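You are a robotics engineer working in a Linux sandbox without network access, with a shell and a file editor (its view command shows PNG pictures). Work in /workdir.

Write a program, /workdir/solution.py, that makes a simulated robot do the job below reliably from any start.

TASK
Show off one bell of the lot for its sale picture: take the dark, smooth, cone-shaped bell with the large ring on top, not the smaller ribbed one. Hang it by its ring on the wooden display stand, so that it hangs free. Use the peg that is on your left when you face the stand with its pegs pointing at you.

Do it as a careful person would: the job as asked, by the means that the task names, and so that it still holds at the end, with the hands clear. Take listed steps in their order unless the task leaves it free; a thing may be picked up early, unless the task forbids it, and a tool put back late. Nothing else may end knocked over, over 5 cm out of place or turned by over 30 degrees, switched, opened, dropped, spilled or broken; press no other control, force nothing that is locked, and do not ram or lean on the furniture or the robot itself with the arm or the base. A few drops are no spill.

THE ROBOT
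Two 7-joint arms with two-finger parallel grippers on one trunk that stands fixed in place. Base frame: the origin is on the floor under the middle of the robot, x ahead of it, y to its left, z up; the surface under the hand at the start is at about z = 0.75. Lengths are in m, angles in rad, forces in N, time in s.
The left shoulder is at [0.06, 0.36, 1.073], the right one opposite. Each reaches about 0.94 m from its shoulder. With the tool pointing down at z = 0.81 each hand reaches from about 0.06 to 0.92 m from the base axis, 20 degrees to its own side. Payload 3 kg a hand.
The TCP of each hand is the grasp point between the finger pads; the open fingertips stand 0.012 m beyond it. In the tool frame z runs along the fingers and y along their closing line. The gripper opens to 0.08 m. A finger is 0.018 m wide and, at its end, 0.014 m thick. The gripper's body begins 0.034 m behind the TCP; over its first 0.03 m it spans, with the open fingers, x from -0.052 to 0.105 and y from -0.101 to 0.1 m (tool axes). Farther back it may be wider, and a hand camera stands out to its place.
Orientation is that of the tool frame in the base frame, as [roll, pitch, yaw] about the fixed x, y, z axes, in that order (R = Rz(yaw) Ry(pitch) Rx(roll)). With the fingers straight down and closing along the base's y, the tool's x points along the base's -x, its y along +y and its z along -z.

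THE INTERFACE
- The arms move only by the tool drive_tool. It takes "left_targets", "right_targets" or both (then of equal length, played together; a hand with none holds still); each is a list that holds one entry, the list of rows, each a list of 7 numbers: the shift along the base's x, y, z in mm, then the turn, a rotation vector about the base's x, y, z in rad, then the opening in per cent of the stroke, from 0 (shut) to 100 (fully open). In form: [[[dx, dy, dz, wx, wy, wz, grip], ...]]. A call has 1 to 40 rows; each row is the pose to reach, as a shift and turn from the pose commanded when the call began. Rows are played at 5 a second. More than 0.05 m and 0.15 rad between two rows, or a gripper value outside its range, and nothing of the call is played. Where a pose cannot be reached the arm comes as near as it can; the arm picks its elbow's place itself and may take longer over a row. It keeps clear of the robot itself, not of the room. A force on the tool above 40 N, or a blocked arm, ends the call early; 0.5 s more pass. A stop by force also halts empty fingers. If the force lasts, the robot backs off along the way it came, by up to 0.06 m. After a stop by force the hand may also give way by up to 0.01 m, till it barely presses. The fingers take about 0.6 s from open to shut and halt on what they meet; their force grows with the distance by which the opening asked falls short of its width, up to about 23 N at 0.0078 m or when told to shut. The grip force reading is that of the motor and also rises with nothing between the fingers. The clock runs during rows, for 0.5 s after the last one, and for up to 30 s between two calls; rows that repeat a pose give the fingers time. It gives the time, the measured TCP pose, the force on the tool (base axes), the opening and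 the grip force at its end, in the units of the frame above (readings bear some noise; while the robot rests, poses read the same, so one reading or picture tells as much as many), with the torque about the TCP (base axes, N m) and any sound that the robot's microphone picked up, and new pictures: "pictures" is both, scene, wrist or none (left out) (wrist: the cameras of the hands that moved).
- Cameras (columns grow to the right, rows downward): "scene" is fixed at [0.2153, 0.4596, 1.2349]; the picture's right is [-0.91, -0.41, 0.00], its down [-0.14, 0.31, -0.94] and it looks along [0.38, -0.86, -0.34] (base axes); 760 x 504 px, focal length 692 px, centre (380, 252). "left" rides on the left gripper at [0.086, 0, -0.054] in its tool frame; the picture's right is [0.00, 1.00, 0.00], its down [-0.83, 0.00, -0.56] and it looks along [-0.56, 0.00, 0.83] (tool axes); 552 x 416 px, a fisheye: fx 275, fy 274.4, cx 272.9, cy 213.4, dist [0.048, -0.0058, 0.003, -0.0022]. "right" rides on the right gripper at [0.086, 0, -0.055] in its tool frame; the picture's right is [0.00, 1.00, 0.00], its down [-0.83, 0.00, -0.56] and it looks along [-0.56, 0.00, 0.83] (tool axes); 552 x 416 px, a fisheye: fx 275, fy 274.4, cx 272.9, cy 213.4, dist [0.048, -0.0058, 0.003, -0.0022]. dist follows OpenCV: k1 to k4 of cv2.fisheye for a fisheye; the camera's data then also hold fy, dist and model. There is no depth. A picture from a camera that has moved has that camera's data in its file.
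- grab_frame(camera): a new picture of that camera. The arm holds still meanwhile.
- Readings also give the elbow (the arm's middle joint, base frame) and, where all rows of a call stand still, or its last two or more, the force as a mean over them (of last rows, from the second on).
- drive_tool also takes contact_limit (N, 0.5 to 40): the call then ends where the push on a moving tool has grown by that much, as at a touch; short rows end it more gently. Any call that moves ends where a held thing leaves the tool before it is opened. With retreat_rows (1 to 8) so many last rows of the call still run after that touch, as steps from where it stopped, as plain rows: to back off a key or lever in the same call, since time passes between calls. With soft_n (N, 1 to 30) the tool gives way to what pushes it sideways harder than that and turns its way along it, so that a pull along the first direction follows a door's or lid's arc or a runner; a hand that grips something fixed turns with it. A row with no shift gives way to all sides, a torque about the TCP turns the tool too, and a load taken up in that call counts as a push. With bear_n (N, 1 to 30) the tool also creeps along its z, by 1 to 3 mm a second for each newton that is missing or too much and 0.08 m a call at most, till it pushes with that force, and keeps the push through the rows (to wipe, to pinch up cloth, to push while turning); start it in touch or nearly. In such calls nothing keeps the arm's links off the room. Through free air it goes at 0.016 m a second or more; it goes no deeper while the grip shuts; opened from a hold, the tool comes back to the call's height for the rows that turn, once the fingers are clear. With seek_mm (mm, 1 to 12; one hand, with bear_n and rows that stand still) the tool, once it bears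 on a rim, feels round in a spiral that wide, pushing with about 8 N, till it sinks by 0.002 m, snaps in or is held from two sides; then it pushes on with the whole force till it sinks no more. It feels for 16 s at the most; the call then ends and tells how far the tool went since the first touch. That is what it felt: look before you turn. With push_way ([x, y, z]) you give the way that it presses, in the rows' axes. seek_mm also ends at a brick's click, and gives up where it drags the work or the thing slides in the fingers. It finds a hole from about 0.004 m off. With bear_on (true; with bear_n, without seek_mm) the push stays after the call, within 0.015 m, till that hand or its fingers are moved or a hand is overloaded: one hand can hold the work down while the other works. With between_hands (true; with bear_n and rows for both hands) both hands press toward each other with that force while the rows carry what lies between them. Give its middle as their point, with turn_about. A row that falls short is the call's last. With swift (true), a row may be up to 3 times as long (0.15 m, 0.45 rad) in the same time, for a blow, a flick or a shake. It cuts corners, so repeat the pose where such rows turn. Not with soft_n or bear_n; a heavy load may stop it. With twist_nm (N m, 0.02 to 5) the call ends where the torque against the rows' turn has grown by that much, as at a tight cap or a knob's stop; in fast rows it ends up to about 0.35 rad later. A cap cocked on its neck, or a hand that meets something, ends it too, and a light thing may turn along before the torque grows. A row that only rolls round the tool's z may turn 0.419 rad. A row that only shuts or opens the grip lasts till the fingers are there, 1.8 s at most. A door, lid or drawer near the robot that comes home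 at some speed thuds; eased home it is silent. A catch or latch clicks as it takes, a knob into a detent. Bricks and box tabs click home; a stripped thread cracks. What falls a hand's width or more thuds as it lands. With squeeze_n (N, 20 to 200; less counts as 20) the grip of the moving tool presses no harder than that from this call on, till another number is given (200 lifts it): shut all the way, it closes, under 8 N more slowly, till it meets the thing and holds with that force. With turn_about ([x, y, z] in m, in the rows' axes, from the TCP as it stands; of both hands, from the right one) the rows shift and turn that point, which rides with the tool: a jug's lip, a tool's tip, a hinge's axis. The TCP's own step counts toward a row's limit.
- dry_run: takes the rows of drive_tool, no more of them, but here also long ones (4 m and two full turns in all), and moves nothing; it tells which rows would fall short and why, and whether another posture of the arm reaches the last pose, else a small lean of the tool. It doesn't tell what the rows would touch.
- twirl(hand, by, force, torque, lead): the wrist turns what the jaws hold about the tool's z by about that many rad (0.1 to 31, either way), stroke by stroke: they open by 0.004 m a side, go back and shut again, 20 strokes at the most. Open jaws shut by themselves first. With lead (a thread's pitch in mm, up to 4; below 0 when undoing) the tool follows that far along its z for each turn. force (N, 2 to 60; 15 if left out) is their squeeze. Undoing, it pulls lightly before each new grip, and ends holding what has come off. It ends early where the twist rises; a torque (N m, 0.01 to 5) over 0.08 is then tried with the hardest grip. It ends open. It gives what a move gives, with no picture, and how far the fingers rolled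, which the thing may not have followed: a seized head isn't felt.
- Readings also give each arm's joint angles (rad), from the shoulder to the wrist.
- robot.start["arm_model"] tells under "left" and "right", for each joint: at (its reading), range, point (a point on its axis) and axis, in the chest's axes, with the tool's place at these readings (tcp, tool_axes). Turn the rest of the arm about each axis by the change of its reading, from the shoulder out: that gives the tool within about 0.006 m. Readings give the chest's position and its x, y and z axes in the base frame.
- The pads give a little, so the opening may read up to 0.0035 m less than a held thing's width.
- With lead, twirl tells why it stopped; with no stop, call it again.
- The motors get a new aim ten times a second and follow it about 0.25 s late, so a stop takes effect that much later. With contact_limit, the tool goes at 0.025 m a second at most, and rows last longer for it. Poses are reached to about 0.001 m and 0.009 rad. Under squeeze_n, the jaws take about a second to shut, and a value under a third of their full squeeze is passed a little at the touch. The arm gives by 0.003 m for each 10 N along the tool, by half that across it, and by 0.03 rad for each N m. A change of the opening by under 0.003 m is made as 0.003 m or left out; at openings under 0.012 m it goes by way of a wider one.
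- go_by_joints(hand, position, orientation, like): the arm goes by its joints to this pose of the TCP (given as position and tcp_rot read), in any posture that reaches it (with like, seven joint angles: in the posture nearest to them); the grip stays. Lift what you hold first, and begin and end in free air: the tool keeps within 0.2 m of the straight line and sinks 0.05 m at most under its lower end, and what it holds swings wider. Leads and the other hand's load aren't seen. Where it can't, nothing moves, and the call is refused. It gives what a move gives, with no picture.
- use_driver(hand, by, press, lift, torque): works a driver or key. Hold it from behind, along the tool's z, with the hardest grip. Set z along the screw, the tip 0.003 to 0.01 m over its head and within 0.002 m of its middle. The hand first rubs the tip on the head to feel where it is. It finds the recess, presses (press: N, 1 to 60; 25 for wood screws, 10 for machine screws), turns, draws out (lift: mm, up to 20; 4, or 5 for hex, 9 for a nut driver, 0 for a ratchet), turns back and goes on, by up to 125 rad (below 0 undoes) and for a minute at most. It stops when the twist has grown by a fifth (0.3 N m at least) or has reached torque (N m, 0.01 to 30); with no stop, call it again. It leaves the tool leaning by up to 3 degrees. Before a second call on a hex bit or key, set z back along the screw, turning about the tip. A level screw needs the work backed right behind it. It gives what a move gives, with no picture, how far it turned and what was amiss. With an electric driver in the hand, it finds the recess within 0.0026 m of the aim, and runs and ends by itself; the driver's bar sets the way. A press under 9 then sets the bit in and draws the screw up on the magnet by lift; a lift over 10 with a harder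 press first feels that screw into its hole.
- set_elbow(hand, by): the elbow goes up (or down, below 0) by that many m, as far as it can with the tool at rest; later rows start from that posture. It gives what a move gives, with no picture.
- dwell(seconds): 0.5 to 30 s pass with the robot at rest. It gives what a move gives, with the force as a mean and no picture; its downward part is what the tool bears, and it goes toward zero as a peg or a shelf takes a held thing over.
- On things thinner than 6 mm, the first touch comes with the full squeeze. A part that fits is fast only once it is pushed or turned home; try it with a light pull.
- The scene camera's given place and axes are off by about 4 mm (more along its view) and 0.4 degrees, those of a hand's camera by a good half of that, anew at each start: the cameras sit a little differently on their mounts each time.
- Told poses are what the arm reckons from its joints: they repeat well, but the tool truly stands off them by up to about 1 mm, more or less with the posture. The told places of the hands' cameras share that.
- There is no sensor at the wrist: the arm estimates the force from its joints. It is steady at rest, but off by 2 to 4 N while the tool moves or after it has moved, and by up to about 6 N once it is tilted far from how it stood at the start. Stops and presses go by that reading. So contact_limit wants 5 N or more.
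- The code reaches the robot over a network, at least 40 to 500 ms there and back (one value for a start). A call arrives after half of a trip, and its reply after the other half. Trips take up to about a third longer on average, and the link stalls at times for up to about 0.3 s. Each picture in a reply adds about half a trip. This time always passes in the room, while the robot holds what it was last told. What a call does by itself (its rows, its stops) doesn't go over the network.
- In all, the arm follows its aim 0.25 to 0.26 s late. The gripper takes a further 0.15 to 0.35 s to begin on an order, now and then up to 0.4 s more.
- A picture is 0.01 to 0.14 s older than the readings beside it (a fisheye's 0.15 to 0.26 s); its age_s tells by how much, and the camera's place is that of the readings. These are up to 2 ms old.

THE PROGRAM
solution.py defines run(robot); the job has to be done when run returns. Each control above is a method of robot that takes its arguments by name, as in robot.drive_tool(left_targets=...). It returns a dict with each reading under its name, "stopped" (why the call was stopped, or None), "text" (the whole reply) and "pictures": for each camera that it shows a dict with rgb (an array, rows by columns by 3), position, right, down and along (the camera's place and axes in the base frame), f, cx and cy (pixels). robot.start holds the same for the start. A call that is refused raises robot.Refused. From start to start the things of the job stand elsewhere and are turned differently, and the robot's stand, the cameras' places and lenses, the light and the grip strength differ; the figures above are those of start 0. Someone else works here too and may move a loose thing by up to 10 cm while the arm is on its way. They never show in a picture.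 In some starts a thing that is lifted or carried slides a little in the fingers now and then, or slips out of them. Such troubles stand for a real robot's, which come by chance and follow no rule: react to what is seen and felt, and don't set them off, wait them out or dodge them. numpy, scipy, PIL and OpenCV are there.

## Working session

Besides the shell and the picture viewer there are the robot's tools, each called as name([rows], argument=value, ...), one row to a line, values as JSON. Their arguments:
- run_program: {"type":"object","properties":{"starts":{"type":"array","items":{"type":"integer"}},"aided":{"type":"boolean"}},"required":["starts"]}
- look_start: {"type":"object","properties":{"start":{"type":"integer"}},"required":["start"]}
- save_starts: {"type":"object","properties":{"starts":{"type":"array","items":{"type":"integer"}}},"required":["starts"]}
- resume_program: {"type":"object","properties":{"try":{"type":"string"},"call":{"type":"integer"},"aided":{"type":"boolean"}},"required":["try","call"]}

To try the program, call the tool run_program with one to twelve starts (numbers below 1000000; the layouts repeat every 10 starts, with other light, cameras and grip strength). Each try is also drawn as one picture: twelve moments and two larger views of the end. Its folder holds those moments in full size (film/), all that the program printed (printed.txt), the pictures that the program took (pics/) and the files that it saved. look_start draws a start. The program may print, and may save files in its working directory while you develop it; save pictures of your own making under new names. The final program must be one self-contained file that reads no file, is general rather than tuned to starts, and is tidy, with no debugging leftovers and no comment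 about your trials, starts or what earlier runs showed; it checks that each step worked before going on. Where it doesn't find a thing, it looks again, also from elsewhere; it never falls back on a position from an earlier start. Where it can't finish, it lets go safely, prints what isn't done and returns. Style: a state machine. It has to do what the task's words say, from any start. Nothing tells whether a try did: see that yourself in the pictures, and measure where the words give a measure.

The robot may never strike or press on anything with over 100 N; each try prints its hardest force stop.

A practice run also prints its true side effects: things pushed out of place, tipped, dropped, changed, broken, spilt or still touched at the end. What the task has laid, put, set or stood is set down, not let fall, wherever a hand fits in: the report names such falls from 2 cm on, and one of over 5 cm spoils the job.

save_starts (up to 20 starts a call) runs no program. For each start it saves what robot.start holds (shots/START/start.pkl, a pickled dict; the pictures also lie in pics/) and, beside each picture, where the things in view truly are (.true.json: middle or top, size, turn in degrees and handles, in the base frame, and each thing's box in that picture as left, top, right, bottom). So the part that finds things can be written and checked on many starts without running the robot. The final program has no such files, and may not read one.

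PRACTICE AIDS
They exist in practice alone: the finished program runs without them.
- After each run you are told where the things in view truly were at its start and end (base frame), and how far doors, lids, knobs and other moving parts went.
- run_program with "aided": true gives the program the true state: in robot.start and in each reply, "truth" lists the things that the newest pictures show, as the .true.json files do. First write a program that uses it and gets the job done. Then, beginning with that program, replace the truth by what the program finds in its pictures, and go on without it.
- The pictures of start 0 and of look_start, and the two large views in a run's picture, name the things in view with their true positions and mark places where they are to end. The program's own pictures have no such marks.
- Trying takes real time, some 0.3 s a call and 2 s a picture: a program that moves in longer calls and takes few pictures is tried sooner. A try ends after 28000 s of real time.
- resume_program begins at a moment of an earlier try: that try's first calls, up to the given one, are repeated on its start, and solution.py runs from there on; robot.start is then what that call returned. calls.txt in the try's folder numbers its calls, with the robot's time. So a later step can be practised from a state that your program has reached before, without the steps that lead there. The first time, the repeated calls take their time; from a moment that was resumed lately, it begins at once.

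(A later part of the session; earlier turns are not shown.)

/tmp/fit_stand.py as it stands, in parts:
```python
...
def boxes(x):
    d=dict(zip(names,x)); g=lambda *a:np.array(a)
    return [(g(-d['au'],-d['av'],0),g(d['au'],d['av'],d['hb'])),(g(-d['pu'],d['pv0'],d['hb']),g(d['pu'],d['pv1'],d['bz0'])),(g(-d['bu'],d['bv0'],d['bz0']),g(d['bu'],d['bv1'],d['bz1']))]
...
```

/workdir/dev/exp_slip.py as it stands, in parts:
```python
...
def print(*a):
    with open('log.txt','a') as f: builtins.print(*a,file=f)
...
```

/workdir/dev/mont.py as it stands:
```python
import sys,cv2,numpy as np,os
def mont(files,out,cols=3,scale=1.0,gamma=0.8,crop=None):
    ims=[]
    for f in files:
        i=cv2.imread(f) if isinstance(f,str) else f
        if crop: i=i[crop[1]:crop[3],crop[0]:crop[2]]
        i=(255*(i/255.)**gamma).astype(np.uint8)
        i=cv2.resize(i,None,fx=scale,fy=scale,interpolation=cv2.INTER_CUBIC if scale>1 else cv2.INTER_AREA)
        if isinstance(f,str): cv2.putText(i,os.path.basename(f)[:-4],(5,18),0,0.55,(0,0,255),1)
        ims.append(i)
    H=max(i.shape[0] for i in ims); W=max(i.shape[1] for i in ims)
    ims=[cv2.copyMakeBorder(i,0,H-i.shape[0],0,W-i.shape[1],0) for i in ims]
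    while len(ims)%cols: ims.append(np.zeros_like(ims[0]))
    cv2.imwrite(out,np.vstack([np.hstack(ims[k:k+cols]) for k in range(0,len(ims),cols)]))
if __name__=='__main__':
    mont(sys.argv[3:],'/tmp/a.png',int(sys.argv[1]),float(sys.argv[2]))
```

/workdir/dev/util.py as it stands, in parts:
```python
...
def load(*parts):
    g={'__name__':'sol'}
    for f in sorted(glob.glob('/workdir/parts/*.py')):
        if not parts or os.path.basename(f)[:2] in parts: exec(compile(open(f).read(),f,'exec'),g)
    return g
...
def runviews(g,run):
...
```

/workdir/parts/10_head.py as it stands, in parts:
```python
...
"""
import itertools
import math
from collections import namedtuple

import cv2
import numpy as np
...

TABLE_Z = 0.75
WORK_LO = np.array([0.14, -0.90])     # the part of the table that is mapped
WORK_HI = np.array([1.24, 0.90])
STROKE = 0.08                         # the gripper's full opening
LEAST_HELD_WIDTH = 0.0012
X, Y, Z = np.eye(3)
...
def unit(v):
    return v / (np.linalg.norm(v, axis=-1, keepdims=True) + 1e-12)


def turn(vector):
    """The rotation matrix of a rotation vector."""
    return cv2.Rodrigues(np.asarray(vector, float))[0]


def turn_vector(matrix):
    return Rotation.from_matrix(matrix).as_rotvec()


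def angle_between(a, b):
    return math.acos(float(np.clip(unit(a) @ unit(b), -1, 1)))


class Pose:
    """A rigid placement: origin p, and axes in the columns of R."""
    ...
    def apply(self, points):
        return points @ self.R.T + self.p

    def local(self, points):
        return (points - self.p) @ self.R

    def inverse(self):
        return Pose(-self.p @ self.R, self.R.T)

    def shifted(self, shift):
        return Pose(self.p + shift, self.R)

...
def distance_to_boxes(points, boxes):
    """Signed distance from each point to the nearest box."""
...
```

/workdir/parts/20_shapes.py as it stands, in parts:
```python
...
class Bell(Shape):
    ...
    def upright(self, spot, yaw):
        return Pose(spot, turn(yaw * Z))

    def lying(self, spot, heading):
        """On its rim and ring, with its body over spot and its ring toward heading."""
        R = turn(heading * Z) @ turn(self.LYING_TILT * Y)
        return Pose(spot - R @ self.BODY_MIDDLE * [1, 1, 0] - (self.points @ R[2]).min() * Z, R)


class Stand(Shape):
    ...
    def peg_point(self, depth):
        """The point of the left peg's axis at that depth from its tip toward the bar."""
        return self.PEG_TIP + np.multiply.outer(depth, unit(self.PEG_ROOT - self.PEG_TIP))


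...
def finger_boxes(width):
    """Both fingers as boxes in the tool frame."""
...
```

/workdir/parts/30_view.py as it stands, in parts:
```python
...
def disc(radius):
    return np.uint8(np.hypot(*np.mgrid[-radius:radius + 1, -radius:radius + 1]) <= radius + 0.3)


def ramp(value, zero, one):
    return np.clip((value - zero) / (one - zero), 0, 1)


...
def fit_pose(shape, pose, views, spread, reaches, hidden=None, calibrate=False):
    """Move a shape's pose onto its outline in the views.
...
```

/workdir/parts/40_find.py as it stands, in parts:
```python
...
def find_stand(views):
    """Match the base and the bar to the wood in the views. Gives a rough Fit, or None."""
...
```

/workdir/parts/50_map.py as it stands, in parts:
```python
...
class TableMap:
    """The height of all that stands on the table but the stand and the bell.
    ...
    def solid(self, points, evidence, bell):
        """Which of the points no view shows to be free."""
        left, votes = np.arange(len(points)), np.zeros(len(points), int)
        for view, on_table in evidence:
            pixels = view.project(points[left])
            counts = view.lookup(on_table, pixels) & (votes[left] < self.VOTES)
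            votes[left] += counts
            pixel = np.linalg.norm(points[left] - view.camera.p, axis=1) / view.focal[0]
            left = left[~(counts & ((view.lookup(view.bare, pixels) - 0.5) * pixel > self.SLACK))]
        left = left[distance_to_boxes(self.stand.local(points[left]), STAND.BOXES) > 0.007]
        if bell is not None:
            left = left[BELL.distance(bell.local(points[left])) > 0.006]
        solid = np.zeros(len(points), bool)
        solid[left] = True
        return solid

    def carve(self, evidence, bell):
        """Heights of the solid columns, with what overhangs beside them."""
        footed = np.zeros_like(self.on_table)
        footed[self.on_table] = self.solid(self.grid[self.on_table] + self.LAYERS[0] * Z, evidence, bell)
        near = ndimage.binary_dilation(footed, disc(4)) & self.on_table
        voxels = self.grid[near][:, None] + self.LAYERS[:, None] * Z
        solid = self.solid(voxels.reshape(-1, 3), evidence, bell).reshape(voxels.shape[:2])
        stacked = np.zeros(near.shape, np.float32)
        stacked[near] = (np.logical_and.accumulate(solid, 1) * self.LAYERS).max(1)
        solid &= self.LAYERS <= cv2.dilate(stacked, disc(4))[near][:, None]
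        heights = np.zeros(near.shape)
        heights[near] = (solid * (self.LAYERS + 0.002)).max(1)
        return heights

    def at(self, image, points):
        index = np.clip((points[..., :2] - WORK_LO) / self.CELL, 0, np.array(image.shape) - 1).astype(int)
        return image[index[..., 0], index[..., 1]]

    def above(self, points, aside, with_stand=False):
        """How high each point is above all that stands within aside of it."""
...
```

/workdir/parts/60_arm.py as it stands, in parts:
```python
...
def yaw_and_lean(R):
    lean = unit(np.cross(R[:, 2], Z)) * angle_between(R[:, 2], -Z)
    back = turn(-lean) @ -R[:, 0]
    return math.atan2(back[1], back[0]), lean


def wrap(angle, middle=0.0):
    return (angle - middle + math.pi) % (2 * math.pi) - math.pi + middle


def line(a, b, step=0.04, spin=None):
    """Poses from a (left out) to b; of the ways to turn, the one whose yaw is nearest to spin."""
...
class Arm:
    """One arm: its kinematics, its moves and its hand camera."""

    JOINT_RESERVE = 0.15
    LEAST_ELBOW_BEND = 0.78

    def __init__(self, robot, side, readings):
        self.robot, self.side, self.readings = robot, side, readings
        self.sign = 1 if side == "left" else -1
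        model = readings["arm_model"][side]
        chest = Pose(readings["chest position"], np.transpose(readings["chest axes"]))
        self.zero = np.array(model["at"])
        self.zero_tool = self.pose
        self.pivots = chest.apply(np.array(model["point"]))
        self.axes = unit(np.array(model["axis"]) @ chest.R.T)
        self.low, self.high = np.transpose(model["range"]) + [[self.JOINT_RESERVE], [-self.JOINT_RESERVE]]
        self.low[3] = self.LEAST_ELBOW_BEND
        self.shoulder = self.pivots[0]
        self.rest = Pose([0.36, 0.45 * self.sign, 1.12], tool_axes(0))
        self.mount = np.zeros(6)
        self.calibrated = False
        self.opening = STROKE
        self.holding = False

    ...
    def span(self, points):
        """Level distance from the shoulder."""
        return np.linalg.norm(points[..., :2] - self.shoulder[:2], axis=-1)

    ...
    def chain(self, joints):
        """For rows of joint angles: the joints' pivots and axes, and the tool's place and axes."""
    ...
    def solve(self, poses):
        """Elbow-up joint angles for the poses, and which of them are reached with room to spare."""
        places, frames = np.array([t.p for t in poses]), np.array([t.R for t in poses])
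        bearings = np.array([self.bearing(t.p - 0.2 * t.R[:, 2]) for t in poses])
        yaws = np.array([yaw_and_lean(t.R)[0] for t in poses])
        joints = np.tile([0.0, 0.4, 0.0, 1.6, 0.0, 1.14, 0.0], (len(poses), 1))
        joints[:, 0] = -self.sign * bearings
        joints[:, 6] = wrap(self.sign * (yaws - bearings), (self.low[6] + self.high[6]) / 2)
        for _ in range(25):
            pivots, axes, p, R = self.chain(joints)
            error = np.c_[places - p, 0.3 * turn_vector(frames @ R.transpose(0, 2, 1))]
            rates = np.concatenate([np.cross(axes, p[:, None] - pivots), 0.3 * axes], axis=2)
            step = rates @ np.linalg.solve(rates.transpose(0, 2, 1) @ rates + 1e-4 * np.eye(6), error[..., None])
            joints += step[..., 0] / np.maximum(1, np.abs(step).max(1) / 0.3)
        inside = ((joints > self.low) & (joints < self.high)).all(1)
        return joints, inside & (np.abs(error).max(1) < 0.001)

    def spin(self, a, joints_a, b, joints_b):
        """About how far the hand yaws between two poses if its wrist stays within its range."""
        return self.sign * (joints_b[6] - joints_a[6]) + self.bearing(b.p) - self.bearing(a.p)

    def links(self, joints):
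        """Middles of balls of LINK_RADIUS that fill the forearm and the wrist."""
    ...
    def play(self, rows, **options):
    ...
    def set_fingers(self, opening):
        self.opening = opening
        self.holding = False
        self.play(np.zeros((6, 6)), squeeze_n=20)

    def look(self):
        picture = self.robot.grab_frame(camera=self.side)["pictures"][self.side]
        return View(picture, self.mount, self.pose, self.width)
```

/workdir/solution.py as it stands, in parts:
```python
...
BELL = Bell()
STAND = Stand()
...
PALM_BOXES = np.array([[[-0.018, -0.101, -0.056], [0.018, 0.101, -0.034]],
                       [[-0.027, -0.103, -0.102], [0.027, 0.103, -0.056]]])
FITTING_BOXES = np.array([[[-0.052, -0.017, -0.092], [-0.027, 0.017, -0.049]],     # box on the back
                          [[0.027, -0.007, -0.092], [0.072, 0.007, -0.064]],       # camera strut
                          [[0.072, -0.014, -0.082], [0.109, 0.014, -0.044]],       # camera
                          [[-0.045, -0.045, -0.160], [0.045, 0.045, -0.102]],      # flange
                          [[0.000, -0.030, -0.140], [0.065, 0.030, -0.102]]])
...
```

View /tmp/a.png

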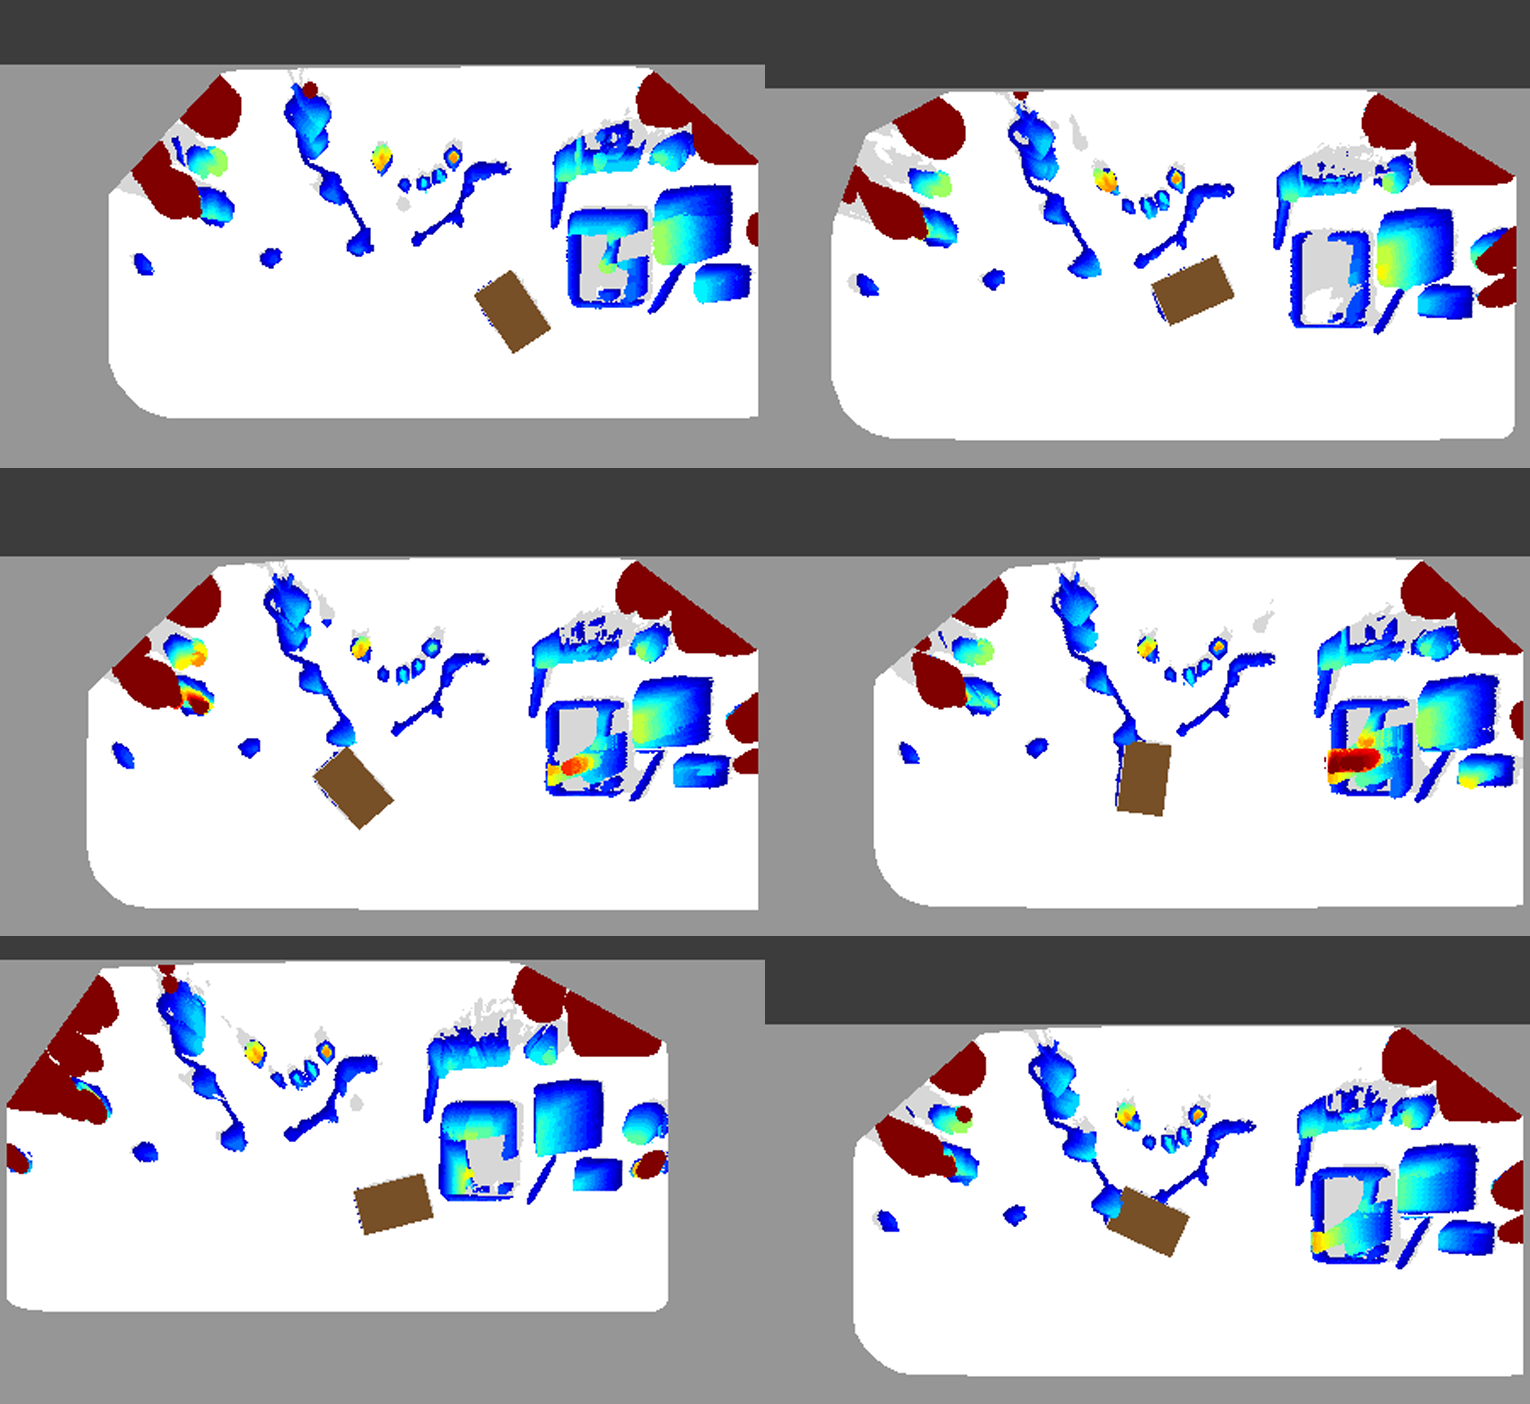

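```bash
cd /workdir && python - <<'E'
p='/workdir/parts/50_map.py'; s=open(p).read()
s=s.replace('''        stacked[near] = (np.logical_and.accumulate(solid, 1) * self.LAYERS).max(1)
''','''        bridged = footed[near][:, None] & ndimage.maximum_filter1d(solid, 5)
        stacked[near] = ((np.logical_and.accumulate(bridged, 1) & solid) * self.LAYERS).max(1)
''')
s=s.replace("self.stand.local(points[left]), STAND.BOXES) > 0.007","self.stand.local(points[left]), STAND.SOLIDS) > 0.009")
open(p,'w').write(s)
p='/workdir/parts/10_head.py'; s=open(p).read()
s=s.replace("import itertools\n","import functools\nimport itertools\n").replace("from collections import namedtuple\n","from collections import namedtuple\nfrom enum import Enum, auto\n")
s=s.replace("TABLE_Z = 0.75\n","TABLE_Z = 0.75\nFREE_Z = 1.04                         # a tool at this height clears all that is on the table\n")
open(p,'w').write(s)
p='/workdir/parts/60_arm.py'; s=open(p).read()
a=s.index('        for _ in range(25):'); b=s.index('    def spin(')
s=s[:a]+'''        joints, reached = self.descend(joints, places, frames, 16)
        return joints, reached & self.within_range(joints, 0.18)

    def descend(self, joints, places, frames, rounds):
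        """Take the tool to the places and frames by the least turns of the joints."""
        for _ in range(rounds):
            pivots, axes, p, R = self.chain(joints)
            error = np.c_[places - p, 0.3 * turn_vector(frames @ R.transpose(0, 2, 1))]
            rates = np.concatenate([np.cross(axes, p[:, None] - pivots), 0.3 * axes], axis=2)
            step = rates @ np.linalg.solve(rates.transpose(0, 2, 1) @ rates + 1e-4 * np.eye(6), error[..., None])
            joints = joints + step[..., 0] / np.maximum(1, np.abs(step).max(1) / 0.3)
        return joints, np.abs(error).max(1) < 0.002

    def within_range(self, joints, reserve):
        inside = ((joints > self.low + reserve) & (joints < self.high - reserve)).all(1)
        return inside & (joints[:, 3] > self.STRETCHED_ELBOW + 1.7 * reserve)

    def predict(self, poses):
        """The joint angles along poses from where the arm is, or None if it can't follow them."""
        path = [self.joints[None]]
        for pose in poses:
            joints, reached = self.descend(path[-1], pose.p[None], pose.R[None], 3)
            if not (reached & self.within_range(joints, 0.02))[0]:
                return None
            path.append(joints)
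        return np.vstack(path[1:])

'''+s[b:]
s=s.replace('''    JOINT_RESERVE = 0.15
    LEAST_ELBOW_BEND = 0.78
''','''    STRETCHED_ELBOW = 0.47
    LINK_RADIUS = 0.055
''')
s=s.replace('''np.transpose(model["range"]) + [[self.JOINT_RESERVE], [-self.JOINT_RESERVE]]
        self.low[3] = self.LEAST_ELBOW_BEND
''','''np.transpose(model["range"])
''')
s=s.replace('''        self.opening = opening
        self.holding = False
        self.play(np.zeros((6, 6)), squeeze_n=20)
''','''        self.opening = opening
        self.holding = False
        self.play(np.zeros((6, 6)), squeeze_n=20)

    def raise_elbow(self):
        """Bring the elbow back up where it has swung out to a side."""
        joints, reached = self.solve([self.pose])
        heights = self.chain(np.vstack([joints, self.joints]))[0][:, 3, 2]
        if reached[0] and heights[0] - heights[1] > 0.03:
            self.readings.update(self.robot.set_elbow(hand=self.side, by=float(heights[0] - heights[1])))

    def wait(self, seconds):
        self.readings.update(self.robot.dwell(seconds=seconds))
''')
s=s.replace('''        self.calibrated = False
        self.opening''','''        self.calibrated = False
        self.opening''')
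open(p,'w').write(s)
E
cat > parts/70_plan.py <<'E'
# ---------------------------------------------------------------- planning

class Grip(Enum):
    """Ways to take the bell: the opening beforehand, and the least and most width when held."""

    RING_EDGES = 0.036, 0.0105, 0.017     # leaves the hole free
    RING_FACES = 0.026, LEAST_HELD_WIDTH, 0.017
    RIM = 0.046, 0.022, 0.032

    def __init__(self, opening, least, most):
        self.opening, self.least, self.most = opening, least, most


Move = namedtuple("Move", "cost tool entry")              # to tool, by way of entry
Grasp = namedtuple("Grasp", "cost arm grip move hangs")   # hangs: it leads on to the peg

PEG_FRONT = -0.034    # depths of the ring along the peg, from its tip
PEG_SEAT = 0.024


def box_points(boxes, spacing):
    """Points on the faces of the boxes."""
    clouds = []
    for low, high in boxes:
        steps = [np.linspace(a, b, math.ceil((b - a) / spacing) + 1) for a, b in zip(low, high)]
        grid = np.stack(np.meshgrid(*steps), -1).reshape(-1, 3)
        clouds.append(grid[((grid == low) | (grid == high)).any(1)])
    return np.vstack(clouds)


@functools.cache
def finger_points(width):
    return box_points(finger_boxes(width), 0.005)


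BODY_POINTS = box_points(np.vstack([PALM_BOXES, FITTING_BOXES]), 0.012)


def square_cost(degrees, scale):
    return (degrees / scale) ** 2


def lean_of(tool):
    return math.degrees(angle_between(tool.R[:, 2], -Z))


def is_upright(bell):
    return bell.R[2, 2] > math.cos(math.radians(40))


def pinch(point, closing, down, pitch, roll, beyond):
    """The tool pose whose fingertips reach by beyond past point; pitch and roll are in degrees."""
    R = np.c_[np.cross(closing, down), closing, down] @ turn(math.radians(roll) * X) @ turn(math.radians(pitch) * Y)
    return Pose(point + (beyond - FINGERTIP) * R[:, 2], R)


def ring_pinches(bell):
    """(cost, grip, tool pose) for a standing bell."""
    ring, down = bell.apply(BELL.RING_MIDDLE), -bell.R[:, 2]
    turns = [(Grip.RING_EDGES, a, square_cost(a, 22)) for a in (0, -12, 12)]
    turns += [(Grip.RING_FACES, 90 + a, square_cost(a, 60)) for a in (0, -22, 22, -44, 44)]
    for (grip, yaw, cost), flip, pitch in itertools.product(turns, (1, -1), range(-30, 51, 10)):
        closing = flip * bell.R @ turn(math.radians(yaw) * Z) @ Y
        rolls = ((0, 0.014), (0, 0.009), (12, 0.013), (24, 0.008)) if grip is Grip.RING_EDGES else ((0, 0.008),)
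        for (roll, beyond), side in itertools.product(rolls, (1, -1)):
            if roll or side == 1:
                extra = square_cost(pitch, 50) + square_cost(roll, 35) + 70 * (0.014 - beyond)
                yield cost + extra, grip, pinch(ring, closing, down, pitch, side * roll, beyond)


def rim_pinches(bell):
    """(cost, grip, tool pose) for a lying bell; the nearer the tool is to its axis the better."""
    rim, axis = bell.apply(BELL.RIM_MIDDLE), bell.R[:, 2]
    for flip, roll, pitch, beyond in itertools.product((1, -1), (0, -15, 15, -30, 30), range(-30, 56, 5),
                                                       (0.009, 0.006)):
        closing = flip * turn(math.radians(roll) * axis) @ unit(np.cross(Z, axis))
        tool = pinch(rim, closing, unit(closing * closing[2] - Z), pitch, 0, beyond)
        yield square_cost(roll, 40) + square_cost(pitch, 70) + 40 * (0.009 - beyond), Grip.RIM, tool


def at_peg(stand, axes, held, depth):
    """The tool pose with these axes that puts the held bell's ring at that depth on the peg."""
    return Pose(stand.apply(STAND.peg_point(depth)) - axes @ held.apply(BELL.RING_MIDDLE), axes)


def cheapest(options, complete):
    """The cheapest of what complete makes of the options; it only adds to their costs, or gives None."""
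    best = None
    for option in sorted(options, key=lambda option: option[0]):
        if best and best.cost <= option[0]:
            break
        result = complete(*option)
        if result and (not best or result.cost < best.cost):
            best = result
    return best


def reachable(arm, options):
    """The options whose last entry, a tool pose, the arm reaches."""
    return list(itertools.compress(options, arm.solve([option[-1] for option in options])[1])) if options else []


class Planner:
    """Chooses grasps, poses and routes that keep the hand and the arm clear of all else."""

    DETOUR_COST = 2.0     # of having to set the bell down and take it again

    def __init__(self, arms, table):
        self.arms, self.table = arms, table

    def stand_gap(self, points):
        return distance_to_boxes(self.table.stand.local(points), STAND.SOLIDS).min()

    def crowding(self, tool, width):
        """A cost for how near the hand comes to things; infinite where it would run into one."""
        body, fingers = tool.apply(BODY_POINTS), tool.apply(finger_points(width))
        brushing = np.mean(self.table.above(fingers, 0) < 0)
        if self.table.above(body, 0.004).min() < 0.004 or brushing > 0.12 or fingers[:, 2].min() < TABLE_Z + 0.0015:
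            return np.inf
        stand_gap = self.stand_gap(body)
        if stand_gap < 0.007 or self.stand_gap(fingers) < 0.0015:
            return np.inf
        return 25 * brushing + 0.4 * ramp(min(self.table.above(body, 0.012).min(), stand_gap), 0.014, 0)

    def links_clear(self, arm, joints):
        balls = arm.links(joints)
        return (self.stand_gap(balls) > arm.LINK_RADIUS + 0.012
                and self.table.above(balls, arm.LINK_RADIUS).min() > arm.LINK_RADIUS)

    def passable(self, arm, corners, width):
        """Whether the hand can go straight from corner to corner, and from the last one up."""
        corners = corners + [corners[-1].shifted(max(0, FREE_Z - corners[-1].p[2]) * Z)]
        path = corners[:1] + [pose for a, b in zip(corners, corners[1:]) for pose in line(a, b, 0.02)]
        if any(self.crowding(pose, width) == np.inf for pose in path):
            return False
        joints, reached = arm.solve(path)
        return reached.all() and self.links_clear(arm, joints)

    def way_in(self, arm, cost, tool, width):
        """A Move down to tool with the fingers at width, or None."""
        cost += self.crowding(tool, width)
        if cost == np.inf:
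            return None
        closing, back = tool.R[:, 1], -tool.R[:, 2]
        for way in (0.07 * unit(Z - closing[2] * closing), 0.07 * back, 0.15 * back):
            if self.passable(arm, [tool, tool.shifted(way)], width):
                return Move(cost, tool, tool.shifted(way))
        return None

    def grasp(self, bell):
        """The best Grasp of the bell, by either arm, or None."""
        pinches = list(ring_pinches(bell) if is_upright(bell) else rim_pinches(bell))
        options = [(cost + ramp(arm.span(bell.p), 0.6, 1.0), arm, grip, tool)
                   for arm in self.arms for cost, grip, tool in reachable(arm, pinches)]

        def direct(cost, arm, grip, tool):
            if grip is Grip.RING_FACES or self.crowding(tool, grip.opening) == np.inf:
                return None
            held = tool.inverse() @ bell
            if grip is Grip.RIM and self.tilt_left(held) is None:
                return None
            move = self.way_in(arm, cost, tool, grip.opening)
            then = move and (self.set_down(arm, held, grip, bell.p) if grip is Grip.RIM else self.hang(arm, held))
            return then and Grasp(move.cost + then.cost, arm, grip, move, grip is Grip.RING_EDGES)

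        def detour(cost, arm, grip, tool):
            move = self.way_in(arm, cost, tool, grip.opening)
            return move and Grasp(move.cost + self.DETOUR_COST, arm, grip, move, False)

        found = [cheapest(options, direct), cheapest(options, detour)]
        return min(filter(None, found), key=lambda grasp: grasp.cost, default=None)

    def hang(self, arm, held):
        """A Move that threads the held bell onto the peg and can be left upward, or None."""
        stand, options = self.table.stand, []
        for side, tilt, swing, roll in itertools.product((1, -1), (0, -12, 12, -24, 24), (0, -15, 15), (0, -12, 12)):
            bell = stand.R @ turn(np.radians([tilt, roll, swing])) @ turn(side * math.pi / 2 * Z)
            tool = at_peg(stand, bell @ held.R.T, held, PEG_SEAT)
            camera_behind = tool.R[:, 0] @ stand.R[:, 1] > 0
            cost = square_cost(tilt, 35) + square_cost(swing, 25) + square_cost(roll, 25) + 0.5 * camera_behind
            options.append((cost + square_cost(lean_of(tool), 90), tool))

        def complete(cost, tool):
            cost += self.crowding(tool.shifted(-0.003 * Z), Grip.RING_EDGES.opening)
            front = at_peg(stand, tool.R, held, PEG_FRONT)
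            if (cost < np.inf and self.passable(arm, [tool], Grip.RING_EDGES.opening)
                    and self.passable(arm, [tool, front], Grip.RING_EDGES.most)):
                return Move(cost, tool, front)
            return None

        return cheapest(reachable(arm, options), complete)

    @staticmethod
    def resting(held, bell_axes, grip):
        """The tool pose that holds the bell with these axes over the origin, as low as the hand
        allows, and how far the bell then has to fall."""
        tool = Pose(R=bell_axes) @ held.inverse()
        bell_low = (BELL.points @ bell_axes[2]).min()
        hand_low = min(tool.apply(finger_points(grip.opening))[:, 2].min() - 0.002,
                       tool.apply(BODY_POINTS)[:, 2].min() - 0.0045)
        return tool.shifted(-min(bell_low - 0.0005, hand_low) * Z), max(0.0, bell_low - hand_low)

    def tilt_left(self, held, grip=Grip.RIM):
        """The bell's axes when it is as upright as the hand allows; None if it would not end standing."""
        back = held.R.T @ -Z
        hinge = unit(np.cross(back, Z) + 1e-9 * X)
        for tilt in range(0, 37, 3):
            axes = turn(math.radians(tilt) * hinge)
            if self.resting(held, axes, grip)[1] < 0.002 + tilt * 0.00005:
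                return axes
        return None

    def clear_spots(self, arm, near):
        """Roomy places on the table within easy reach, with their costs; the best first."""
        spots, room = self.table.grid[::8, ::8].reshape(-1, 3), self.table.room[::8, ::8].ravel()
        room = np.minimum(room, distance_to_boxes(self.table.stand.local(spots), STAND.BOXES) - 0.06)
        peg = self.table.stand.apply(STAND.PEG_TIP)
        hanger = min(self.arms, key=lambda other: other.span(peg))
        cost = 0.5 * np.linalg.norm(spots - near, axis=1) + ramp(room, 0.13, 0.03)
        for user in (arm, hanger):
            cost += 10 * np.maximum(0, np.abs(user.span(spots) - 0.55) - 0.14)
        order = [k for k in np.argsort(cost) if room[k] > 0.04]
        return [(cost[k], spots[k]) for k in order[:12]]

    def set_down(self, arm, held, grip, near, lying=False):
        """A Move that leaves the held bell on a clear spot, standing unless lying is set; or None."""
        if lying:
            axis, level = held.R[:, 2], unit(np.cross(Y, held.R[:, 2]))
            up = math.cos(BELL.LYING_TILT) * axis - math.sin(BELL.LYING_TILT) * level * np.sign(level[2])
            axes = turn(unit(np.cross(up, Z)) * angle_between(up, Z)) @ held.R
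        else:
            axes = self.tilt_left(held, grip)
        if axes is None:
            return None
        rest = self.resting(held, axes, grip)[0]
        tilt_cost = 0 if lying else square_cost(math.degrees(angle_between(axes[:, 2], Z)), 45)
        turn_now = yaw_and_lean(arm.pose.R)[0] - yaw_and_lean(rest.R)[0]
        options = [(cost + tilt_cost + 0.05 * abs(spin), Pose(spot, turn((turn_now + spin) * Z)) @ rest)
                   for cost, spot in self.clear_spots(arm, near) for spin in np.radians(np.arange(-150, 181, 30))]
        return cheapest(reachable(arm, options), lambda cost, tool: self.way_in(arm, cost, tool, grip.opening))

    def clear_height(self, tool, points):
        """The least height of the tool at which the points clear everything with room to spare."""
        return tool.p[2] + 0.02 - self.table.above(tool.apply(points), 0.016, with_stand=True).min()

    def route(self, arm, goal, held=None):
        """Poses that take the hand over all things to goal, a held bell as low as is safe; or None."""
        points = np.vstack([BODY_POINTS[::2], finger_points(arm.opening)[::4]])
        if held is not None:
            points = np.vstack([points, held.apply(BELL.points[:1800:25])])
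        start = arm.pose
        spin = arm.spin(start, arm.joints, goal, arm.solve([goal])[0][0])
        direct = line(start, goal, 0.02, spin)
        spin = wrap(yaw_and_lean(goal.R)[0] - yaw_and_lean(start.R)[0], spin)
        middle = direct[(len(direct) - 1) // 2]
        tracks = [direct]
        for way in (turn(angle * Z) @ X for angle in np.radians(np.arange(0, 360, 45))):
            for aside in (0.08, 0.18):
                via = middle.shifted(aside * way)
                tracks.append(line(start, via, 0.02, spin / 2) + line(via, goal, 0.02, spin / 2))
        routes = []
        for track in ([start] + track for track in tracks):
            base = np.array([pose.p[2] for pose in track])
            if held is not None:
                base[1:-1] = base.min()
            need = ndimage.maximum_filter1d([self.clear_height(pose, points) for pose in track], 3)
            if need.max() > FREE_Z + 0.1:
                continue
            steps = np.arange(len(track))
            heights = (np.maximum(base, need) - 0.025 * np.abs(steps - steps[:, None])).max(1)
            cost = (0.02 * len(track) + np.abs(np.diff(heights)).sum()
                    + (held is not None) * 0.2 * (heights - TABLE_Z).sum())
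            routes += [(cost + 10 * extra, track, heights + extra) for extra in (0, 0.06)]
        for _, track, heights in sorted(routes, key=lambda route: route[0]):
            corners = [start] + [Pose([*pose.p[:2], z], pose.R) for pose, z in zip(track, heights)] + [goal]
            path = [pose for a, b in zip(corners, corners[1:]) for pose in line(a, b, 0.035)]
            joints = arm.predict(path)
            if joints is not None and self.links_clear(arm, joints):
                return path
        return None


E
sed -i 's/^LEAST_HELD_WIDTH = 0.0012/FINGERTIP = 0.012                     # how far the fingertips stand beyond the TCP\nLEAST_HELD_WIDTH = 0.0012/' parts/10_head.py
cat > /tmp/t2.py <<'E'
import sys,time; sys.path.insert(0,'/workdir/dev')
from util import *
g=load(); globals().update({k:v for k,v in g.items() if not k.startswith('__')})
np.set_printoptions(precision=3,suppress=True,linewidth=200)
def desc(gr,bell):
    if not gr: return 'None'
    t=gr.move.tool; h=t.inverse()@bell; u=-t.R[2]
    return f"{gr.arm.side} {gr.grip.name} hangs={gr.hangs} cost {gr.cost:.2f} (pick {gr.move.cost:.2f}) pitch {np.degrees(np.arctan2(u[0],u[2])):.0f} roll {np.degrees(np.arcsin(u[1])):.0f} yaw {np.degrees(yaw_and_lean(t.R)[0]):.0f} ring {h.apply(BELL.RING_MIDDLE)*1000} entry {gr.move.entry.p-t.p}"
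for s in [0,1,4,5,7,9]:
    arms,V,T=runviews(g,f'008_start{s}'); t=T['display stand']; b=T['ring top bell']
    for side in arms:
        W=[v for v in V if v.side==side]
        f=find_stand(W[:4])
        st=fit_pose(STAND,Pose([*f.pose.p[:2],.75],f.pose.R),W,[.01,.01,.0005,.001,.001,.1],(12,8,5,3,2,2),calibrate=True).pose
    bell=BELL.upright(np.r_[b['centre'][:2],.75],math.radians(b['yaw']+90))
    m=TableMap(V,st,bell); P=Planner(list(arms.values()),m)
    print(s,'flower',(m.at(cv2.dilate(m.clutter,disc(2)),np.array(T['totem pole bell']['centre'])+[.002,-.167,0])-.75)*1000)
    for bl in [bell,BELL.lying(bell.p,1.0),BELL.lying(np.array([.42,.25,.75]),2.0)]:
        t0=time.time(); gr=P.grasp(bl); t1=time.time(); r=gr and P.route(gr.arm,gr.move.entry)
        print('   ',desc(gr,bl),round(t1-t0,1),r and len(r),round(time.time()-t1,1))
E
python /tmp/t2.py
```

```text
0 flower 110.000015
    right RING_EDGES hangs=True cost 0.40 (pick 0.40) pitch -0 roll -0 yaw 179 ring [ 0.  0. -2.] entry [0.   0.   0.07] 7.7 34 0.1
    None 0.1 None 0.0
    left RIM hangs=False cost 2.00 (pick 0.00) pitch -0 roll -0 yaw -65 ring [35.957 -0.    13.993] entry [0.   0.   0.07] 2.7 20 0.0
1 flower 110.000015
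    None 0.1 None 0.0
    None 0.1 None 0.0
    left RIM hangs=False cost 2.00 (pick 0.00) pitch -0 roll -0 yaw -65 ring [35.957 -0.    13.993] entry [0.   0.   0.07] 2.7 20 0.0
4 flower 110.000015
    None 0.1 None 0.0
    None 0.1 None 0.0
    left RIM hangs=False cost 2.00 (pick 0.00) pitch -0 roll -0 yaw -65 ring [35.957 -0.    13.993] entry [0.   0.   0.07] 2.8 20 0.0
5 flower 110.000015
    right RING_EDGES hangs=True cost 0.58 (pick 0.57) pitch -10 roll -0 yaw 140 ring [ 0. -0. -2.] entry [-0.02   0.017  0.148] 2.0 30 0.1
    right RIM hangs=False cost 2.54 (pick 0.54) pitch 10 roll -0 yaw 57 ring [-33.502  -0.     20.07 ] entry [-0.007 -0.01   0.069] 0.6 32 0.1
    left RIM hangs=False cost 2.00 (pick 0.00) pitch -0 roll -0 yaw -65 ring [35.957 -0.    13.993] entry [0.   0.   0.07] 3.2 20 0.0
7 flower 110.000015
    left RING_EDGES hangs=True cost 1.07 (pick 0.82) pitch 10 roll 12 yaw 9 ring [-0. -0. -1.] entry [-0.002  0.014  0.068] 5.6 36 0.1
    None 0.1 None 0.0
    left RIM hangs=False cost 2.00 (pick 0.00) pitch -0 roll -0 yaw -65 ring [35.957 -0.    13.993] entry [0.   0.   0.07] 2.7 20 0.0
9 flower 110.000015
    left RING_EDGES hangs=True cost 1.72 (pick 1.65) pitch -0 roll 24 yaw 17 ring [ 0. -0.  4.] entry [-0.008  0.027  0.064] 3.1 31 0.1
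    None 0.1 None 0.0
    left RIM hangs=False cost 2.00 (pick 0.00) pitch -0 roll -0 yaw -65 ring [35.957 -0.    13.993] entry [0.   0.   0.07] 2.6 20 0.0
```

```bash
cd /workdir && python - <<'E'
s=open('/tmp/t2.py').read()
s=s[:s.index("    for bl in")].replace("[0,1,4,5,7,9]","[1,4]")+'''
    a=arms['left']; pin=list(ring_pinches(bell)); R=reachable(a,pin); print(len(pin),len(R))
    for pitch in (20,30,40,50):
      for flip in (1,-1):
        t=pinch(bell.apply(BELL.RING_MIDDLE),flip*bell.R[:,1],-Z,pitch,0,.014); q,ok=a.solve([t]); body=t.apply(BODY_POINTS); ab=m.above(body,.004)
        print(pitch,flip,t.R[:,2],q[0],ok,P.crowding(t,.036),ab.min(),body[ab.argmin()])
'''
open('/tmp/t.py','w').write(s)
E
python /tmp/t.py
```

```text
1 flower 110.000015
414 66
20 1 [ 0.339 -0.042 -0.94 ] [ 0.249  1.529 -0.03   0.385 -0.019  0.879 -3.001] [False] 0.4 0.013513789364357986 [0.885 0.25  0.814]
20 -1 [-0.339  0.042 -0.94 ] [0.222 1.393 0.02  0.412 0.01  1.59  0.106] [False] inf -0.1588911518840972 [0.958 0.255 0.831]
30 1 [ 0.496 -0.061 -0.866] [ 0.266  1.299 -0.051  0.89  -0.052  0.435 -2.957] [ True] inf -0.012134606737968179 [0.842 0.085 0.823]
30 -1 [-0.496  0.061 -0.866] [0.216 1.375 0.025 0.4   0.015 1.733 0.105] [False] inf -0.17216091717401238 [0.951 0.254 0.818]
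40 1 [ 0.638 -0.078 -0.766] [ 0.297  1.277 -0.11   1.028 -0.072  0.149 -2.893] [ True] inf -0.028769857646489982 [0.824 0.098 0.831]
40 -1 [-0.638  0.078 -0.766] [0.211 1.357 0.03  0.4   0.019 1.843 0.104] [False] inf -9.877176535963276 [1.028 0.131 0.873]
50 1 [ 0.76  -0.093 -0.643] [ 0.357  1.322 -0.223  1.064 -0.052 -0.092 -2.81 ] [ True] inf -0.04398063060323043 [0.827 0.098 0.811]
50 -1 [-0.76   0.093 -0.643] [0.206 1.342 0.033 0.4   0.022 1.934 0.105] [False] inf -9.915680566426973 [1.028 0.176 0.834]
4 flower 110.000015
414 66
20 1 [-0.342  0.    -0.94 ] [0.238 1.394 0.044 0.413 0.027 1.581 0.251] [False] inf -0.17648620825145622 [0.923 0.218 0.814]
20 -1 [ 0.342  0.    -0.94 ] [ 0.312  1.387 -0.077  0.642 -0.04   0.775 -2.806] [False] inf -0.0014861963305272674 [0.867 0.171 0.814]
30 1 [-0.5    0.    -0.866] [0.225 1.378 0.056 0.4   0.039 1.723 0.248] [False] inf -0.18168719661564114 [0.927 0.218 0.808]
30 -1 [ 0.5    0.    -0.866] [ 0.337  1.315 -0.114  0.853 -0.12   0.48  -2.713] [ True] inf -0.006687184694712189 [0.863 0.182 0.808]
40 1 [-0.643  0.    -0.766] [0.212 1.36  0.068 0.4   0.048 1.832 0.248] [False] inf -9.868290420423095 [1.031 0.084 0.882]
40 -1 [ 0.643  0.    -0.766] [ 0.402  1.29  -0.235  1.002 -0.171  0.206 -2.573] [ True] inf -0.023769862414861564 [0.825 0.049 0.831]
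50 1 [-0.766  0.    -0.643] [0.201 1.346 0.077 0.4   0.056 1.923 0.248] [False] inf -9.900767893882245 [1.036 0.084 0.849]
50 -1 [ 0.766  0.    -0.643] [ 0.515  1.347 -0.456  1.053 -0.165 -0.016 -2.384] [ True] inf -0.04398063060323043 [0.827 0.049 0.811]
```

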